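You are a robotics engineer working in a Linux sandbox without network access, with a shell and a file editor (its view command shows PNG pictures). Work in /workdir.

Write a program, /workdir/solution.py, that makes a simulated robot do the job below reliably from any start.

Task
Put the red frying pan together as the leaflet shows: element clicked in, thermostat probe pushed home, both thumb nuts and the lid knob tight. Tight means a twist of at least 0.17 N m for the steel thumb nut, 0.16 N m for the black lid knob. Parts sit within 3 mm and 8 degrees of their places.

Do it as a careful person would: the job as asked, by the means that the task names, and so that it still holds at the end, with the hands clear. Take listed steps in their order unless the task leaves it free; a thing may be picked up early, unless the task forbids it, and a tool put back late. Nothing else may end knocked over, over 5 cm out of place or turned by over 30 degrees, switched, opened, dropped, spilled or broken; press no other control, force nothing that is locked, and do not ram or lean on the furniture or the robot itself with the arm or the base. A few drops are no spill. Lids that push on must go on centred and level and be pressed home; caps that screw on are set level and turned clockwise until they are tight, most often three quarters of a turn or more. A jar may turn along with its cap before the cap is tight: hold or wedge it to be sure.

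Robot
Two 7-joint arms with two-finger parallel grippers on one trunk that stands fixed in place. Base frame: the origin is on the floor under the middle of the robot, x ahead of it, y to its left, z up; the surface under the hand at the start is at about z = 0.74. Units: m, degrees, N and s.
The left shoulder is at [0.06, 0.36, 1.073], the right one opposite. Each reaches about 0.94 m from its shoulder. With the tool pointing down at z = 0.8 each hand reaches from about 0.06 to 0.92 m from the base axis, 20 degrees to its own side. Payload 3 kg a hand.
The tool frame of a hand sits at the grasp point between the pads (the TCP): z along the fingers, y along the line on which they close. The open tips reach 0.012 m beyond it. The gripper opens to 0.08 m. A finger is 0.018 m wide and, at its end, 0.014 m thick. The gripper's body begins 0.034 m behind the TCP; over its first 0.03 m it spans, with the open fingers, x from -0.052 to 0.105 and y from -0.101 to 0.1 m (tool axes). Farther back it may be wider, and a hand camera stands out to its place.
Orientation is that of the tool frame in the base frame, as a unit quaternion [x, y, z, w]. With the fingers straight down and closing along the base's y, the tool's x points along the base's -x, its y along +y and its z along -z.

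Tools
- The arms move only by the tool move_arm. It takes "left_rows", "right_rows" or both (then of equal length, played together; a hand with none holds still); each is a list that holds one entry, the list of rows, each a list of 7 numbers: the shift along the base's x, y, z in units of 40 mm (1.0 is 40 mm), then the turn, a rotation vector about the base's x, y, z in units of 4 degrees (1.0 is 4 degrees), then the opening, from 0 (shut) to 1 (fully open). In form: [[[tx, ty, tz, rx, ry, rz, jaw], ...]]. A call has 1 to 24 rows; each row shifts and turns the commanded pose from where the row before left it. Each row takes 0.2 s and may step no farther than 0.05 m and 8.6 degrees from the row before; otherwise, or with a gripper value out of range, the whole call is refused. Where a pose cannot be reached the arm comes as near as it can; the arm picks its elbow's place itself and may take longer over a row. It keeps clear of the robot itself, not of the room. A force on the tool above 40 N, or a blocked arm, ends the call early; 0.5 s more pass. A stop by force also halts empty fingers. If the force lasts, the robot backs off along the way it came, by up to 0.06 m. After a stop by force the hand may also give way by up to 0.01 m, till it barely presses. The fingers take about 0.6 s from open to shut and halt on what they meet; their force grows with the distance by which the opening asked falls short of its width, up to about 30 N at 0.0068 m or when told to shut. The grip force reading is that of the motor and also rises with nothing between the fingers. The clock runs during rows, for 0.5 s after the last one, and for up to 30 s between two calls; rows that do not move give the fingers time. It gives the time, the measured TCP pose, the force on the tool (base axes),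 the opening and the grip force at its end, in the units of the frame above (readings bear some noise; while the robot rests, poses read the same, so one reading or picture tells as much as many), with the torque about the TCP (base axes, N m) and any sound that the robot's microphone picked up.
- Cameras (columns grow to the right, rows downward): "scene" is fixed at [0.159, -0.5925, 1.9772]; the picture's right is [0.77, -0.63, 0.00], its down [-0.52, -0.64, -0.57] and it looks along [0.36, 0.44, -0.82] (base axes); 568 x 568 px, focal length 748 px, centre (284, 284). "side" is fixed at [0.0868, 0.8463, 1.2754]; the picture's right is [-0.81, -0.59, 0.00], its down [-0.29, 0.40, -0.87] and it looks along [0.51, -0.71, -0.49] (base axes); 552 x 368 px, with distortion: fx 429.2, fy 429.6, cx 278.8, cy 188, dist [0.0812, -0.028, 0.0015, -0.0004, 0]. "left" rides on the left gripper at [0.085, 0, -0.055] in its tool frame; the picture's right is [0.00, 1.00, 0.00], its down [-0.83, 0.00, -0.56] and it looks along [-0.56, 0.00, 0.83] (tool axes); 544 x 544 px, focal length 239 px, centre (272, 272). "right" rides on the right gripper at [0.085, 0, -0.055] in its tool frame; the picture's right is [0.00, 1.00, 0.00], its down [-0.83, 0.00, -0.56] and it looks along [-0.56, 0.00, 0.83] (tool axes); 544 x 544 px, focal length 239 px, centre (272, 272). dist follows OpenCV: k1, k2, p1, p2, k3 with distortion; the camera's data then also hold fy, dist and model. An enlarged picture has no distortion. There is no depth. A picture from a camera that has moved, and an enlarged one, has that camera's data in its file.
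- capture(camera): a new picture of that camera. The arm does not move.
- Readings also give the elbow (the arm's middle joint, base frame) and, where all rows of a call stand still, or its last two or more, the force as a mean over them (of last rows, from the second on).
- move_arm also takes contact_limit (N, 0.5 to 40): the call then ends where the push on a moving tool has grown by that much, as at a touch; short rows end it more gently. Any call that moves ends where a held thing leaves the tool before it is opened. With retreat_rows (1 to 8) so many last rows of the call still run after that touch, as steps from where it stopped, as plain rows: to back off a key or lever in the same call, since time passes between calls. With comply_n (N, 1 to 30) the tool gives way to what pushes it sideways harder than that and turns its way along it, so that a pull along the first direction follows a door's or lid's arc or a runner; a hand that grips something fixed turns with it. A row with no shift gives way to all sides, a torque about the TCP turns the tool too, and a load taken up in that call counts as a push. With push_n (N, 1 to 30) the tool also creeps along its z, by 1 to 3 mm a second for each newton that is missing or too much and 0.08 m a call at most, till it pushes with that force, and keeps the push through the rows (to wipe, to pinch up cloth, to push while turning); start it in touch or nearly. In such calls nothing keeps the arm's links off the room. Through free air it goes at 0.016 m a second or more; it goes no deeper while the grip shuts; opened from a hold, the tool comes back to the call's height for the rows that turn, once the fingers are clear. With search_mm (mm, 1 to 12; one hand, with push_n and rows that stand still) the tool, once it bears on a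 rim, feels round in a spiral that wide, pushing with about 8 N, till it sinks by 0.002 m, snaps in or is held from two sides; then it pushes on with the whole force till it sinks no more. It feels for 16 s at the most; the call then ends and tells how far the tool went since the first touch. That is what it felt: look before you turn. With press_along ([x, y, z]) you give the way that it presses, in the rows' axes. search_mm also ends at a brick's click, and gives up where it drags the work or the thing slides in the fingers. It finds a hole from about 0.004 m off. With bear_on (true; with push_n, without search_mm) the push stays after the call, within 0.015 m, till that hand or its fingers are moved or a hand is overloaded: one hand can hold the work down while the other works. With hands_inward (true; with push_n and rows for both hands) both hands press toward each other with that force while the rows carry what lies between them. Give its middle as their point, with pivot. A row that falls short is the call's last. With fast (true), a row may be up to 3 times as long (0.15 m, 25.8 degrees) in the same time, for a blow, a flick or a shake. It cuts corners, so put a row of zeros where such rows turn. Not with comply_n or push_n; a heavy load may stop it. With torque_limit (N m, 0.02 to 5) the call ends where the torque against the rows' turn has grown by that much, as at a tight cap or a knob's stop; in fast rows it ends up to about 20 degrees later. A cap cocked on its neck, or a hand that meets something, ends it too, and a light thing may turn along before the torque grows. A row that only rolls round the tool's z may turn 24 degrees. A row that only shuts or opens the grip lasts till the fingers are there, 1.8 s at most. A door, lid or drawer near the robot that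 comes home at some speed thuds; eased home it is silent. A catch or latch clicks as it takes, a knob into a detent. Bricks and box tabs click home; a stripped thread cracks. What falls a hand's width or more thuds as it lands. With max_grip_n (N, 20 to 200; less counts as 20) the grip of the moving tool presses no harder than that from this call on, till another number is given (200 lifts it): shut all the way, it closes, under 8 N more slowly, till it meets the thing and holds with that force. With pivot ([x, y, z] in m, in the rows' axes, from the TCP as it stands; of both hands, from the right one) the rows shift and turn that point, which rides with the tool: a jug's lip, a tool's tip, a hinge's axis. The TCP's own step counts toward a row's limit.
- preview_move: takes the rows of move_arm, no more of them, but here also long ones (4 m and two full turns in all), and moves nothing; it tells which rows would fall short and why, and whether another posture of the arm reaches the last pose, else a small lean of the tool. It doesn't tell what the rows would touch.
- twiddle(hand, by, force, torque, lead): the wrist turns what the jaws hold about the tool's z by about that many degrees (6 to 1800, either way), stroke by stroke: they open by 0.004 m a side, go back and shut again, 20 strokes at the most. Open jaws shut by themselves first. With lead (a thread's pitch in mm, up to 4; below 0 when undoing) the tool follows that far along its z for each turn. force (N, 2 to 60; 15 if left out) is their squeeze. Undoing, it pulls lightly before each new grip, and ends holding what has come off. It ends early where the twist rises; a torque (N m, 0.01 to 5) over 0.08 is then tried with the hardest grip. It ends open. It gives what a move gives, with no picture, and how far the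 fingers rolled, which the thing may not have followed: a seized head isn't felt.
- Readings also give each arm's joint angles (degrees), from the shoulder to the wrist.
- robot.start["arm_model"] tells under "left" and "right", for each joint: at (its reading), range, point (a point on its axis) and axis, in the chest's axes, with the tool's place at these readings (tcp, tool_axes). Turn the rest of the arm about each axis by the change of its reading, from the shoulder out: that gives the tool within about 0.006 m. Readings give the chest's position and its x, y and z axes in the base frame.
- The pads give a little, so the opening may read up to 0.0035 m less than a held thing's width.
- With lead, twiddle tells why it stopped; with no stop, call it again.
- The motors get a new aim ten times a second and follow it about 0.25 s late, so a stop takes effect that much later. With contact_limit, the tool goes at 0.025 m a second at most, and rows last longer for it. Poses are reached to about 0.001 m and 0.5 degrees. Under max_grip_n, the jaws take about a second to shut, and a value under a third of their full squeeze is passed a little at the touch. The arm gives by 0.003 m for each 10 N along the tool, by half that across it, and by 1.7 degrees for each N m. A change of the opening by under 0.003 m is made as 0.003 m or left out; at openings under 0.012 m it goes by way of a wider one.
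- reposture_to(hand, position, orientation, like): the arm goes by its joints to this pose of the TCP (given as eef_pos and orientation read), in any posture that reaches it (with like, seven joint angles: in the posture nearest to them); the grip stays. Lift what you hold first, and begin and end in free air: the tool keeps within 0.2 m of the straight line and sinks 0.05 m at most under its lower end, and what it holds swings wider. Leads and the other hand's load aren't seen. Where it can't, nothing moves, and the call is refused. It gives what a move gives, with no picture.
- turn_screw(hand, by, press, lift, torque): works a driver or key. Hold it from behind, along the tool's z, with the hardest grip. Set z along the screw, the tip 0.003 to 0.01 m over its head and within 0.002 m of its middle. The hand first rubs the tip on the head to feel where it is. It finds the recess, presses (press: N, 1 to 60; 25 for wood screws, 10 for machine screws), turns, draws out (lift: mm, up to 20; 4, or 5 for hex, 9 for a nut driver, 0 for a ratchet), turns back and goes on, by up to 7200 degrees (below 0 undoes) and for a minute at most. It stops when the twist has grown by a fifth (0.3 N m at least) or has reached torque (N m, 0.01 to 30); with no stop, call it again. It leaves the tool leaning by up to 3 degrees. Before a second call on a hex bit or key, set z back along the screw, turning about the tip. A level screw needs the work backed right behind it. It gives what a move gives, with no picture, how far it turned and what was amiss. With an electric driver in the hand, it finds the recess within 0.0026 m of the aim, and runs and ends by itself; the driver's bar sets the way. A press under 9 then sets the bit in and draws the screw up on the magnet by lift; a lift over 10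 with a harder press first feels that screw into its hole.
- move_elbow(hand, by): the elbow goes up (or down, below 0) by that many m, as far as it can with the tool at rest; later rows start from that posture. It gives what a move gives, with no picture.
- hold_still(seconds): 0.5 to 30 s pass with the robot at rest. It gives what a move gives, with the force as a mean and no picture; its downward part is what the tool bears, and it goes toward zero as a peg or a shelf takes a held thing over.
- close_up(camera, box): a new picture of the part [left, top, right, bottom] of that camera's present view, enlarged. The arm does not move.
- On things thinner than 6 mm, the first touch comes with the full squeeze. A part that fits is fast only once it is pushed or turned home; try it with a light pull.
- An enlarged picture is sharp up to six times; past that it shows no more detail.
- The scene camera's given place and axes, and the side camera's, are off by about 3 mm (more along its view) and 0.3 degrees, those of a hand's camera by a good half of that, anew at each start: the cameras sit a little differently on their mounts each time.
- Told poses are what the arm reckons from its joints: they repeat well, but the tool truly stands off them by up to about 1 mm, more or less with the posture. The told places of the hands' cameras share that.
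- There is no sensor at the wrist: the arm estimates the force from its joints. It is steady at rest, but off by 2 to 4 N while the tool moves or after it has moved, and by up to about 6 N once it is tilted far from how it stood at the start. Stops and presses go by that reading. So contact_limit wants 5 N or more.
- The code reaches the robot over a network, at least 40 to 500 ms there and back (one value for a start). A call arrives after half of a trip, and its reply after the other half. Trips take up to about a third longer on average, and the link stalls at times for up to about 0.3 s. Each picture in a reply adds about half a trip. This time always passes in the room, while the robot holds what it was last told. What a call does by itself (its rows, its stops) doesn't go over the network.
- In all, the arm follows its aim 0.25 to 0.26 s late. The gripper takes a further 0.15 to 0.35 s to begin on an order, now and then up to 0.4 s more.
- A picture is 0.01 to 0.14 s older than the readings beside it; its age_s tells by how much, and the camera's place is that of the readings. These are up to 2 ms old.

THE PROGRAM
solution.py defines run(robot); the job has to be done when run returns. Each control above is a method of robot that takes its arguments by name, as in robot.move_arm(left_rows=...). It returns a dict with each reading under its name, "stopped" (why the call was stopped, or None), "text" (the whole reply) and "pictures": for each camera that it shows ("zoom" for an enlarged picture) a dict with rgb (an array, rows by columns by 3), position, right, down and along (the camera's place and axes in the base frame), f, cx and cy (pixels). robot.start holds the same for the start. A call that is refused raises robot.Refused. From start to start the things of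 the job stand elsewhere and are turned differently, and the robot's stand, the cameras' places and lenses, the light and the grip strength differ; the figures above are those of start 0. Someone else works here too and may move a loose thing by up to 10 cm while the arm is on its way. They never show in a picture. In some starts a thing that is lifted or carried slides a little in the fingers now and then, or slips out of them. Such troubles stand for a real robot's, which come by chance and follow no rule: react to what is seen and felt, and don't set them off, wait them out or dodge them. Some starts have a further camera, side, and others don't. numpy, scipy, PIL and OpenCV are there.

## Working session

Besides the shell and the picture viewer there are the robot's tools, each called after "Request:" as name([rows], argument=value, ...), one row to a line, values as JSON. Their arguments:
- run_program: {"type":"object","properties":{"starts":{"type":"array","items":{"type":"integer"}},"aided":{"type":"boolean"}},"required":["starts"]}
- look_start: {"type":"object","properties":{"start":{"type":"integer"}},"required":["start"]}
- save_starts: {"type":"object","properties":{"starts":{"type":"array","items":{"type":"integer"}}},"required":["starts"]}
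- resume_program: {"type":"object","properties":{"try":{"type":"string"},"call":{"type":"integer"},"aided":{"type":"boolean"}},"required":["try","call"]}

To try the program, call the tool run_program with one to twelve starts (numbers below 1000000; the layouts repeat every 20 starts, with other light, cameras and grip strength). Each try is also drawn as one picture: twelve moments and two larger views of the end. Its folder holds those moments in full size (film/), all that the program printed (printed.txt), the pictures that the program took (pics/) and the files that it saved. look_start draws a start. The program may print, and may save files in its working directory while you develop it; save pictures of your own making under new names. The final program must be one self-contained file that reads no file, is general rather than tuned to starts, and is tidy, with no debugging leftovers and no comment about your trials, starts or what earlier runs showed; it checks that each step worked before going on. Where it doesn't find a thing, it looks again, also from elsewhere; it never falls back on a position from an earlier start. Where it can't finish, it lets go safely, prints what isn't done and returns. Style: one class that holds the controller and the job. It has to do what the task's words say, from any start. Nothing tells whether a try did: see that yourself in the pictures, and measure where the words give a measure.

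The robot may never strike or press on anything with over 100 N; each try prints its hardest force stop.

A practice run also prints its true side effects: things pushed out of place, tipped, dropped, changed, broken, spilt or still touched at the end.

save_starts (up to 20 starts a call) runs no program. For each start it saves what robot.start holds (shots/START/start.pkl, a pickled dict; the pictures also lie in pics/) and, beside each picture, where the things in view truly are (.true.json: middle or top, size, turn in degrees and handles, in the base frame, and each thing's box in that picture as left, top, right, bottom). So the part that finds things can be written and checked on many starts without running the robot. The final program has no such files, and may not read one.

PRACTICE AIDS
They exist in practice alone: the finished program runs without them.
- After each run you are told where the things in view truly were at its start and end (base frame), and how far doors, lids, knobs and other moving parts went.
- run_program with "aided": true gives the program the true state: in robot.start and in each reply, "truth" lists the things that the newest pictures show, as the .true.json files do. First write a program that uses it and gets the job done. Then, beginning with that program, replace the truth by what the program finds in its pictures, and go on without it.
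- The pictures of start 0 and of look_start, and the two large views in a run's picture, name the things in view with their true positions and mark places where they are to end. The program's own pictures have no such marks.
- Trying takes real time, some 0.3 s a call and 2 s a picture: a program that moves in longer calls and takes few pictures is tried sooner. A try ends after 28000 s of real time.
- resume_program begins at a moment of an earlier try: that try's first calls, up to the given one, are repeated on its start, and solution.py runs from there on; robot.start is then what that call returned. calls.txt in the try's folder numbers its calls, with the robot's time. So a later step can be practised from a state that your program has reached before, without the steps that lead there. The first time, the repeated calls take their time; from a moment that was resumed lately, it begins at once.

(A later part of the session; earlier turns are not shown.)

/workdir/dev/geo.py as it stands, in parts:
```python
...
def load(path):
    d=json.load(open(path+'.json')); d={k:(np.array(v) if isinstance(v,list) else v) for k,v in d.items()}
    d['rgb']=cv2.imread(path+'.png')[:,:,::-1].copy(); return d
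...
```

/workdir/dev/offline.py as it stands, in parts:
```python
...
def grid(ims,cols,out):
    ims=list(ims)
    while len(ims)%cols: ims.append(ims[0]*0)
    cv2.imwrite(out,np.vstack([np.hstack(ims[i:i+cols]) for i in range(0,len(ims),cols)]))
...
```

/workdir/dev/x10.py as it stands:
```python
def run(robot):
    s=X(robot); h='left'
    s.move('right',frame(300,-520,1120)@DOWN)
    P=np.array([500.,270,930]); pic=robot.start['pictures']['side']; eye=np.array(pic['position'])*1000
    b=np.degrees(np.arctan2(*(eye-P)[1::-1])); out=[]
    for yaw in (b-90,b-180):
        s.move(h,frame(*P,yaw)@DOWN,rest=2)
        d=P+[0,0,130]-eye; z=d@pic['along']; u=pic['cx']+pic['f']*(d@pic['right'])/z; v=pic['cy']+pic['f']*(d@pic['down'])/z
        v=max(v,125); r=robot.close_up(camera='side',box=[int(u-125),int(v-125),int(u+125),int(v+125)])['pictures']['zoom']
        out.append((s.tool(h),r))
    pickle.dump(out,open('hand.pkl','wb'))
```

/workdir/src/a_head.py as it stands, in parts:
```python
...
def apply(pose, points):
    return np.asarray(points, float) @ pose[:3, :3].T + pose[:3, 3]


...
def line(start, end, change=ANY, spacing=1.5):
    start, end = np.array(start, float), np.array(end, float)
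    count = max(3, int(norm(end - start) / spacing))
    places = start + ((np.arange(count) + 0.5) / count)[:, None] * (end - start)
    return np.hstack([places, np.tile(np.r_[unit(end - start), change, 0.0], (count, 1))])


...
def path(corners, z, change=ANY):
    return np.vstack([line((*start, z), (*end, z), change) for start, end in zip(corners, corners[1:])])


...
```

```bash
cd /workdir; python3 - <<'E'
import sys; sys.path.insert(0,'dev')
from offline import *
import glob
out=pickle.load(open(glob.glob('runs/027_start0/hand.pkl')[0],'rb')); ims=[]
for k,(T,p) in enumerate(out):
    a=np.arange(-160,160,.4); z=np.arange(-300,30,.4); A,Z=np.meshgrid(a,z)
    pts=np.stack([A,0*A,Z],-1) if k==0 else np.stack([0*A,A,Z],-1)
    d=apply(T,pts)-np.array(p['position'])*1000; w=d@p['along']
    im=cv2.remap(np.asarray(p['rgb'])[:,:,::-1].copy(),(p['cx']+p['f']*(d@p['right'])/w).astype('f'),(p['cy']+p['f']*(d@p['down'])/w).astype('f'),cv2.INTER_CUBIC)
    for x in range(-150,160,50): cv2.line(im,(int((x+160)/.4),0),(int((x+160)/.4),900),(0,255,0),1); cv2.putText(im,str(x),(int((x+160)/.4),815),0,.5,(0,255,255))
    for y in range(-300,30,50): cv2.line(im,(0,int((y+300)/.4)),(900,int((y+300)/.4)),(0,255,0),1); cv2.putText(im,str(y),(0,int((y+300)/.4)+14),0,.5,(0,255,255))
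    ims.append(im)
grid(ims,2,'pics/tmp.png')
E
```

```text
(no output)
```

View /workdir/pics/tmp.png

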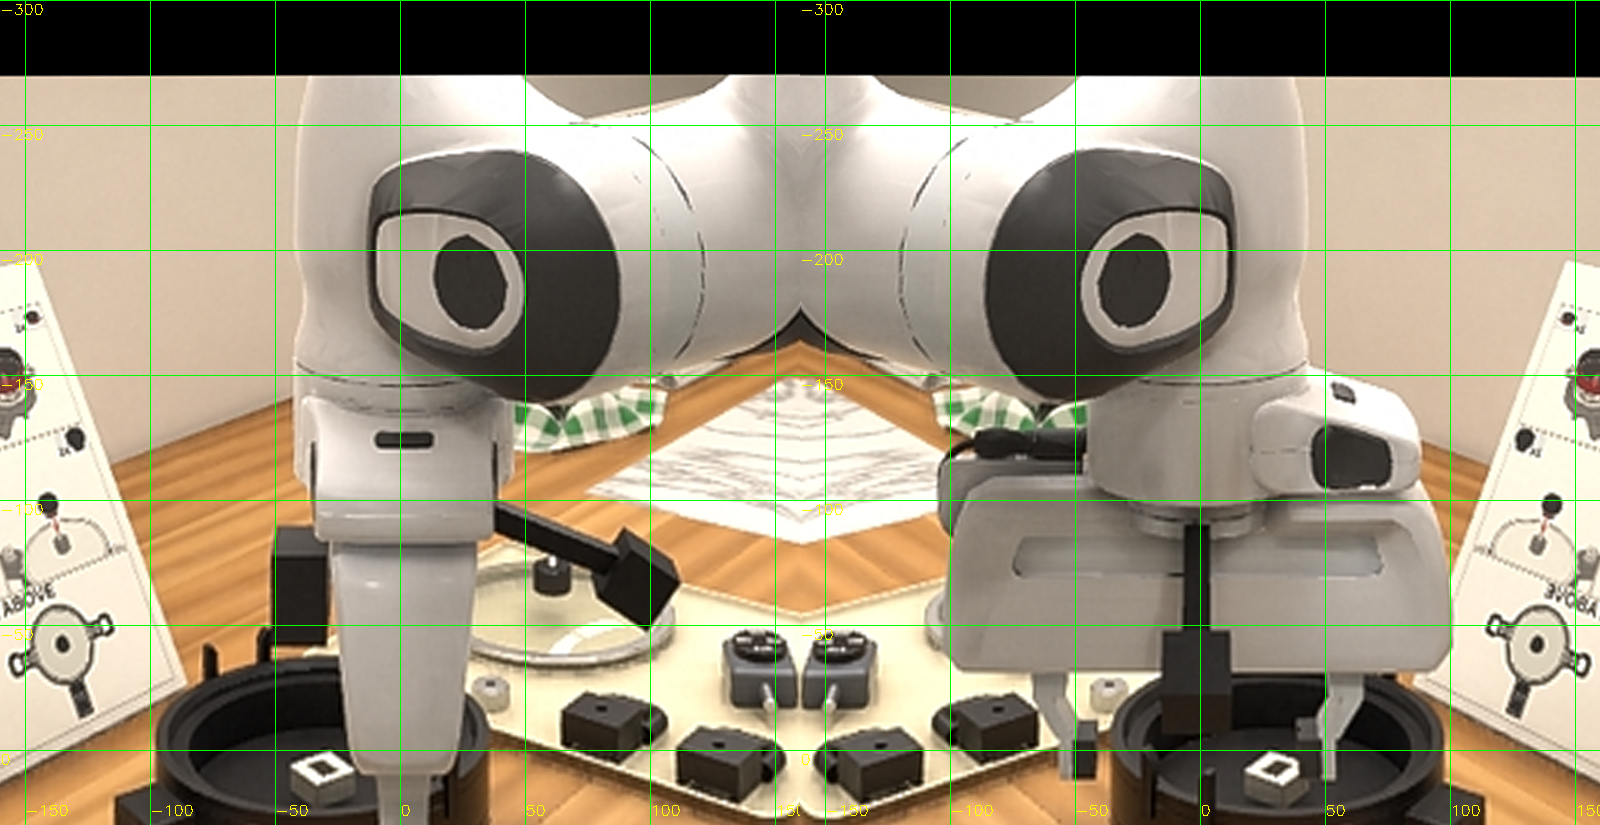

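```bash
cd /workdir; ls; ls src dev runs | head -120; wc -l src/*.py dev/*.py
```

```text
dev
pics
runs
shots
solution.py
src
start0
dev:
base.py
build.py
cal.py
cal2.py
calout.pkl
d1.py
d2.py
d3.py
d4.py
dims.py
fit.py
geo.py
layouts.py
mont.py
offline.py
t1.py
t_cal.py
t_cal2.py
t_survey.py
x1.py
x10.py
x2.py
x3.py
x4.py
x5.py
x6.py
x7.py
x8.py
x9.py
x_common.py

runs:
002_start0
003_start9
004_start9
005_start11
005_start12
005_start17
005_start5
006_start9
007_start20
007_start21
007_start22
007_start23
007_start24
007_start25
007_start26
007_start27
007_start28
007_start29
008_start30
008_start31
008_start32
008_start33
008_start34
008_start35
008_start36
008_start37
008_start38
008_start39
009_start9
010_start9
011_start9
012_start9
013_start9
014_start9
015_start9
016_start9
017_start9
018_start9
019_start9
020_start9
021_start9
022_start9
023_start9
024_start9
025_start9
026_start9
027_start0

src:
a_head.py
b_arm.py
c_vision.py
  251 src/a_head.py
   78 src/b_arm.py
  246 src/c_vision.py
   40 dev/base.py
    3 dev/build.py
   41 dev/cal.py
   65 dev/cal2.py
   17 dev/d1.py
   22 dev/d2.py
   11 dev/d3.py
   17 dev/d4.py
   46 dev/dims.py
   50 dev/fit.py
   18 dev/geo.py
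   39 dev/layouts.py
   11 dev/mont.py
   33 dev/offline.py
   17 dev/t1.py
    8 dev/t_cal.py
   17 dev/t_cal2.py
   27 dev/t_survey.py
   34 dev/x1.py
   11 dev/x10.py
   29 dev/x2.py
   33 dev/x3.py
   34 dev/x4.py
    8 dev/x5.py
   43 dev/x6.py
   17 dev/x7.py
   24 dev/x8.py
   21 dev/x9.py
   66 dev/x_common.py
 1377 total
```

```bash
cd /workdir; cat src/a_head.py src/b_arm.py
```

```text
"""Puts the red frying pan together with two arms. Lengths are in mm, angles in degrees.

Each part is found in the hand cameras by its outline, measured again once it is in the
fingers, set in place by touch and checked before the next step of the leaflet begins.
"""
from types import SimpleNamespace

import cv2
import numpy as np
from scipy.spatial import ConvexHull, cKDTree
from scipy.spatial.transform import Rotation

HANDS = ("left", "right")
SIDE = {"left": 1.0, "right": -1.0}
TABLE = 740.0
TRAY_FLOOR = 4.0
FINGERTIP = 12.0
FULL_OPENING = 80.0
SHOULDER = {hand: np.array([60.0, 360.0 * SIDE[hand], 1073.0]) for hand in HANDS}


# ---------------------------------------------------------------- geometry

def frame(x=0.0, y=0.0, z=0.0, yaw=0.0):
    """A level 4x4 pose."""
    pose = turned([0.0, 0.0, yaw])
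    pose[:3, 3] = x, y, z
    return pose


def turned(rotation_vector):
    pose = np.eye(4)
    pose[:3, :3] = Rotation.from_rotvec(rotation_vector, degrees=True).as_matrix()
    return pose


def inverse(pose):
    return np.linalg.inv(pose)


def apply(pose, points):
    return np.asarray(points, float) @ pose[:3, :3].T + pose[:3, 3]


def shifted(pose, shift):
    """The pose moved along the base axes."""
    return frame(*shift) @ pose


def rotation_between(start, end):
    return Rotation.from_matrix(end[:3, :3] @ start[:3, :3].T).as_rotvec(degrees=True)


def yaw_of(pose):
    """The turn about the vertical, read from the y axis so that a tool and a part agree."""
    return float(np.degrees(np.arctan2(-pose[0, 1], pose[1, 1])))


def tilt_of(pose):
    return float(np.degrees(np.arccos(min(1.0, abs(pose[2, 2])))))


def levelled(pose):
    return frame(*pose[:3, 3], yaw_of(pose))


def wrap(angle, period=360.0):
    return (angle + period / 2) % period - period / 2


def unit(vectors):
    return vectors / (np.linalg.norm(vectors, axis=-1, keepdims=True) + 1e-12)


def norm(vector):
    return float(np.linalg.norm(vector))


DOWN = turned([0.0, 180.0, 0.0])
CAMERA_MOUNT = frame(85.0, 0.0, -55.0) @ turned([0.0, -34.22, 0.0]) @ frame(yaw=90.0)
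CAMERA_F, CAMERA_SIZE = 239.4, 544


# ---------------------------------------------------------------- shapes of the parts
# An edge is a table of samples: place, direction, the change of colour across it from its left
# to its right (for a closed outline: from inside to outside), and the radius if it is a rod's flank.

LIGHTER = np.ones(3) / np.sqrt(3.0)
DARKER = -LIGHTER
REDDER = np.array([1.0, -1.4, 0.4]) / np.sqrt(3.12)
ANY = np.zeros(3)


def line(start, end, change=ANY, spacing=1.5):
    start, end = np.array(start, float), np.array(end, float)
    count = max(3, int(norm(end - start) / spacing))
    places = start + ((np.arange(count) + 0.5) / count)[:, None] * (end - start)
    return np.hstack([places, np.tile(np.r_[unit(end - start), change, 0.0], (count, 1))])


def ring(radius, z, change=ANY, centre=(0.0, 0.0)):
    angles = np.linspace(0.0, 2 * np.pi, int(np.clip(4 * radius, 24, 200)), endpoint=False)
    cos, sin, zero = np.cos(angles), np.sin(angles), np.zeros(len(angles))
    return np.c_[centre[0] + radius * cos, centre[1] + radius * sin, zero + z,
                 -sin, cos, zero, np.tile(change, (len(angles), 1)), zero]


def rectangle(x0, x1, y0, y1, z, change=ANY, corner=0.7, spacing=1.5):
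    return np.vstack([line((x0 + corner, y0, z), (x1 - corner, y0, z), change, spacing),
                      line((x1, y0 + corner, z), (x1, y1 - corner, z), change, spacing),
                      line((x1 - corner, y1, z), (x0 + corner, y1, z), change, spacing),
                      line((x0, y1 - corner, z), (x0, y0 + corner, z), change, spacing)])


def rod(axis, radius):
    """Both flanks of a round rod along the given edge."""
    flank = np.c_[axis[:, :9], np.full(len(axis), radius)]
    return np.vstack([flank, flank * [1, 1, 1, -1, -1, -1, 1, 1, 1, 1]])


def moved(edges, pose):
    return np.c_[apply(pose, edges[:, :3]), edges[:, 3:6] @ pose[:3, :3].T, edges[:, 6:]]


def both_ends(edges):
    return np.vstack([edges, moved(edges, frame(yaw=180.0))])


def block(x0, x1, y0, y1, z0, z1, fillet=0.0):
    """The corners of a box, with rounded edges if asked."""
    corners = np.array([[x, y, z] for x in (x0 + fillet, x1 - fillet) for y in (y0 + fillet, y1 - fillet)
                        for z in (z0 + fillet, z1 - fillet)])
    if not fillet:
        return corners
    ball = unit(np.mgrid[-2:3, -2:3, -2:3].reshape(3, -1).T.astype(float))
    points = (corners[:, None] + fillet * ball).reshape(-1, 3)
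    return points[ConvexHull(points).vertices]


def lathe(profile, centre=(0.0, 0.0)):
    """The corners of a turned body, from (radius, height) pairs."""
    angles = np.linspace(0.0, 2 * np.pi, 48, endpoint=False)
    return np.array([[centre[0] + radius * np.cos(angle), centre[1] + radius * np.sin(angle), z]
                     for radius, z in profile for angle in angles])


def disc(inner, outer, z, centre=(0.0, 0.0)):
    points = patch(-outer, outer, -outer, outer, z)
    radii = np.hypot(points[:, 0], points[:, 1])
    return points[(radii >= inner) & (radii <= outer)] + [*centre, 0.0]


def patch(x0, x1, y0, y1, z):
    x, y = np.meshgrid(np.linspace(x0, x1, int((x1 - x0) / 1.5) + 2), np.linspace(y0, y1, int((y1 - y0) / 1.5) + 2))
    return np.c_[x.ravel(), y.ravel(), np.full(x.size, float(z))]


def mirrored(points):
    return np.vstack([points, points * [-1.0, 1.0, 1.0]])


def shape(edges, solids=(), screens=(), sketch=(), period=0.0, middle=(0.0, 0.0, 0.0), radius=20.0, grid=2.0,
          least=0.55, outline=LIGHTER, well=None):
    """What a thing looks like.

    edges are fixed on it; solids are convex dark bodies whose silhouettes count as edges;
    sketch lists (channel, weight, samples) for the coarse search; period is the turn after
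    which it looks the same (0: round); least is the share of the edges that has to be seen.
    """
    faces = [np.unique(ConvexHull(body).equations.round(4), axis=0) for body in (*solids, *screens)]
    return SimpleNamespace(edges=np.vstack([np.zeros((0, 10)), *edges]), solids=solids, faces=faces, sketch=sketch,
                           period=period, middle=np.array(middle, float), radius=radius, grid=grid, least=least,
                           outline=outline, well=well)


def path(corners, z, change=ANY):
    return np.vstack([line((*start, z), (*end, z), change) for start, end in zip(corners, corners[1:])])


STUD_X = 112.0
SOCKET_EDGES = [rectangle(-13.1, 13.1, -13.1, 13.1, 43, DARKER), rectangle(-8.4, 8.4, -5.4, 5.4, 43, LIGHTER)]
TONGUE = block(-24, 24, -169, -86, 20, 26, 1.5)
PORT = block(-20, 20, -118, -92, 26, 55)
TONGUE_SKETCH = [("dark", 0.25, patch(-20, 20, -165, -125, 26)), ("dark", -0.25, mirrored(patch(30, 40, -165, -125, 26)))]
PAN_RIM = [ring(82.9, 45, LIGHTER), ring(86.0, 45, -REDDER)]
PAN_BODY = lathe([(81.5, 0.3), (86, 45)])
LUG_EDGES = path([(92, -13.7), (124.9, -13.7), (124.9, 13.7), (92, 13.7)], 25.7)
STUD_FLANKS = rod(line((STUD_X, 0, 30), (STUD_X, 0, 53)), 2.9)
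HANDLE_LOOP = path([(19, -21), (32.7, -21), (38.4, -19.5), (42.5, -15.3), (44, -9.7),
                    (44, 9.7), (42.5, 15.3), (38.4, 19.5), (32.7, 21), (19, 21)], 7, LIGHTER)
HANDLE_TOP = [ring(3.8, 24, LIGHTER), rectangle(-16, 16, -20, 20, 24)]
HANDLE_BLOCK = block(-16, 16, -20, 20, 6, 24)
LID_RIM = [ring(86.2, 10.5), ring(77.0, 10.5)]
LID_HUB = lathe([(13.9, 23.7), (13.9, 39.4), (13.2, 40.1)])
KNOB_HEAD = lathe([(19, 14.2), (20, 15.2), (20, 24.1), (19.5, 25.8), (18.3, 27.0), (16.6, 27.5)])
PROBE_BODY = block(-21.8, 21.8, -25.9, 25.9, 0.5, 26, 4.7)
PROBE_DIAL = lathe([(17, 27), (17, 34.6)])

SHAPES = {
    "tray": shape([rectangle(-135, 135, -175, 175, 12, ANY, 18.0, 8.0)],
                  sketch=[("pale", 0.5, rectangle(-129, 129, -169, 169, 10, spacing=3.0)),
                          ("pale", -0.5, rectangle(-143, 143, -183, 183, 10, spacing=3.0))],
                  period=180.0, radius=225.0, grid=4.0, least=0.4),
    "stand": shape([*SOCKET_EDGES, ring(74, 57, LIGHTER)], [lathe([(92, 24), (92, 65)]), TONGUE], (),
                   [("dark", 0.25, disc(76, 90, 62)), ("dark", -0.25, disc(108, 116, 45)), *TONGUE_SKETCH],
                   360.0, (0, -35, 45), 135.0, 3.0),
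    "lug": shape([LUG_EDGES, STUD_FLANKS, ring(2.6, 55.6, centre=(STUD_X, 0))], screens=[PAN_BODY], period=360.0,
                 middle=(STUD_X, 0, 38), radius=26.0),
    "socket": shape(SOCKET_EDGES, period=180.0, middle=(0, 0, 43), radius=22.0, least=0.7),
    "dish": shape([ring(66.0, 17), ring(62.9, 17), ring(19.5, 3)], well=(ring(57.2, 3), 62.9, 17),
                  sketch=[("edge", 0.4, ring(64, 17)), ("edge", 0.3, ring(57, 3)), ("edge", 0.3, ring(19.5, 3))],
                  middle=(0, 0, 10), radius=70.0),
    "element": shape([rectangle(-12.9, 12.9, -9.85, 9.85, 22), rod(ring(43.9, 16, LIGHTER), 3.6),
                      both_ends(rod(line((15, 0, 16), (39, 0, 16), LIGHTER), 3.05))],
                     screens=[block(-13, 13, -10, 10, 11, 22)],
                     sketch=[("dark", 0.3, disc(42, 46, 16)), ("dark", -0.15, disc(52, 56, 16)),
                             ("dark", -0.15, disc(31, 36, 16)), ("dark", 0.2, mirrored(patch(17, 40, -1, 1, 16))),
                             ("dark", -0.2, patch(-10, 10, -8, 8, 22))],
                     period=180.0, middle=(0, 0, 16), radius=50.0),
    "pan": shape([*PAN_RIM, both_ends(LUG_EDGES), both_ends(STUD_FLANKS)], [PAN_BODY],
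                 outline=-REDDER, well=(ring(78.6, 4.2, DARKER), 82.9, 45),
                 sketch=[("red", 0.4, disc(83, 86, 45)), ("dark", 0.15, disc(70, 80, 45)),
                         ("red", -0.15, disc(70, 80, 45)), ("edge", 0.3, both_ends(LUG_EDGES))],
                 period=180.0, middle=(0, 0, 40), radius=130.0, grid=3.0),
    "handle": shape([*HANDLE_TOP, rod(HANDLE_LOOP, 5.95)], screens=[HANDLE_BLOCK],
                    sketch=[("dark", 0.25, patch(-13, 13, -17, 17, 24)), ("dark", 0.25, HANDLE_LOOP),
                            ("dark", -0.25, patch(25, 34, -10, 10, 7)),
                            ("dark", -0.25, rectangle(-25, 57, -34, 34, 10, corner=8.0))],
                    period=360.0, middle=(17, 0, 15), radius=42.0),
    "nut": shape([ring(11.6, 14), ring(3.3, 14, LIGHTER)],
                 sketch=[("light", 0.5, disc(6, 9.5, 14)), ("light", -0.5, disc(0, 2, 14)),
                         ("edge", 0.5, ring(12, 14)), ("warm", -0.4, disc(5, 10, 14)), ("warm", 0.4, disc(16, 20, 14))],
                 middle=(0, 0, 10), radius=16.0, grid=1.0, least=0.7),
    "lid": shape(LID_RIM, [LID_HUB], (),
                 [("edge", 0.25, ring(86, 10.5)), ("edge", 0.25, ring(77, 10.5)),
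                  ("dark", 0.25, disc(5, 12, 38)), ("dark", -0.25, disc(26, 40, 30))],
                 middle=(0, 0, 20), radius=90.0),
    "knob": shape([], [KNOB_HEAD, lathe([(11.9, 0), (11.9, 14)])], (),
                  [("dark", 0.5, disc(0, 18, 22)), ("dark", -0.5, disc(25, 29, 22))],
                  middle=(0, 0, 18), radius=25.0, least=0.7),
    "probe": shape([ring(17, 34.6), rod(line((0, 29, 14), (0, 47, 14)), 4.0)], [PROBE_BODY, PROBE_DIAL], (),
                   [("dark", 0.3, rectangle(-18, 18, -22, 22, 22, corner=2.0)), ("dark", 0.2, disc(0, 16, 30)),
                    ("dark", -0.5, rectangle(-29, 29, -33, 33, 15, corner=2.0)),
                    ("edge", 0.25, np.vstack([line((x, 30, 14), (x, 46, 14)) for x in (-4.0, 4.0)]))],
                   360.0, (0, 8, 20), 45.0),
}

# Seams of the finger pad on the tool's +y side at full opening; they locate the camera on its mount.
PAD_EDGES = np.vstack([line((8.6, 49.5, -5.0), (8.6, 49.5, 7.5), LIGHTER, 0.6),
                       line((-7.0, 48.3, -6.0), (7.0, 48.3, -6.0), LIGHTER, 0.6),
                       line((8.6, 47.0, 9.4), (8.6, 41.0, 9.4), LIGHTER, 0.6)])


class PanAssembler:
    """The controller and the job."""

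    def __init__(self, robot):
        self.robot = robot
        self.reading = robot.start
        self.jaw = {hand: self.opening(hand) for hand in HANDS}
        self.mount = {hand: CAMERA_MOUNT for hand in HANDS}

    # ------------------------------------------------------------ moving the arms

    def tool(self, hand):
        pose = np.eye(4)
        pose[:3, :3] = Rotation.from_quat(self.reading[f"{hand}_orientation"]).as_matrix()
        pose[:3, 3] = 1000.0 * np.asarray(self.reading[f"{hand}_eef_pos"])
        return pose

    def opening(self, hand):
        return 1000.0 * self.reading[f"{hand}_grip_width"]

    def force(self, hand):
        return np.asarray(self.reading[f"{hand}_ft_force"], float)

    def command(self, name, **arguments):
        self.reading = getattr(self.robot, name)(**arguments)
        return self.reading

    @staticmethod
    def bearing(hand, pose):
        x, y, _ = pose[:3, 3] - SHOULDER[hand]
        return float(np.degrees(np.arctan2(y, x)))

    def wrist_turn(self, hand, pose):
        """How far the last joint stands from the middle of its range."""
        return wrap(yaw_of(pose) - self.bearing(hand, pose) + 45.0 * SIDE[hand])

    def between(self, hand, start, end, step, turn=8.0):
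        """Poses along the straight line, with the wrist turning the way that its range allows."""
        spin = (self.wrist_turn(hand, end) + self.bearing(hand, end)
                - self.wrist_turn(hand, start) - self.bearing(hand, start))
        lean = rotation_between(frame(yaw=spin) @ start, end)
        shift = end[:3, 3] - start[:3, 3]
        count = max(1, int(np.ceil(max(norm(shift) / step, np.hypot(spin, norm(lean)) / turn))))
        poses = []
        for share in np.arange(1, count + 1) / count:
            pose = frame(yaw=(share - 1.0) * spin) @ turned(share * lean) @ frame(yaw=spin) @ start
            pose[:3, 3] = start[:3, 3] + share * shift
            poses.append(pose)
        return poses

    def row(self, hand, start, end):
        return [*((end - start)[:3, 3] / 40.0).tolist(), *(rotation_between(start, end) / 4.0).tolist(),
                float(np.clip(self.jaw[hand] / FULL_OPENING, 0.0, 1.0))]

    def play(self, hand, rows, **options):
        """Runs the rows, in as many calls as they need. True if nothing stopped them."""
        for first in range(0, len(rows), 24):
            if self.command("move_arm", **{f"{hand}_rows": [rows[first:first + 24]]}, **options)["stopped"]:
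                return False
        return True

    def still(self, hand, count):
        return [self.row(hand, DOWN, DOWN)] * count

    def move(self, hand, *waypoints, step=40.0, rest=0, **options):
        poses = [self.tool(hand)]
        for waypoint in waypoints:
            poses += self.between(hand, poses[-1], waypoint, step)
        rows = [self.row(hand, start, end) for start, end in zip(poses, poses[1:])]
        return self.play(hand, rows + self.still(hand, rest), **options)

    def set_jaw(self, hand, opening, rest=2, **options):
        self.jaw[hand] = opening
        self.play(hand, self.still(hand, 1 + rest), **options)
        return self.opening(hand)
```

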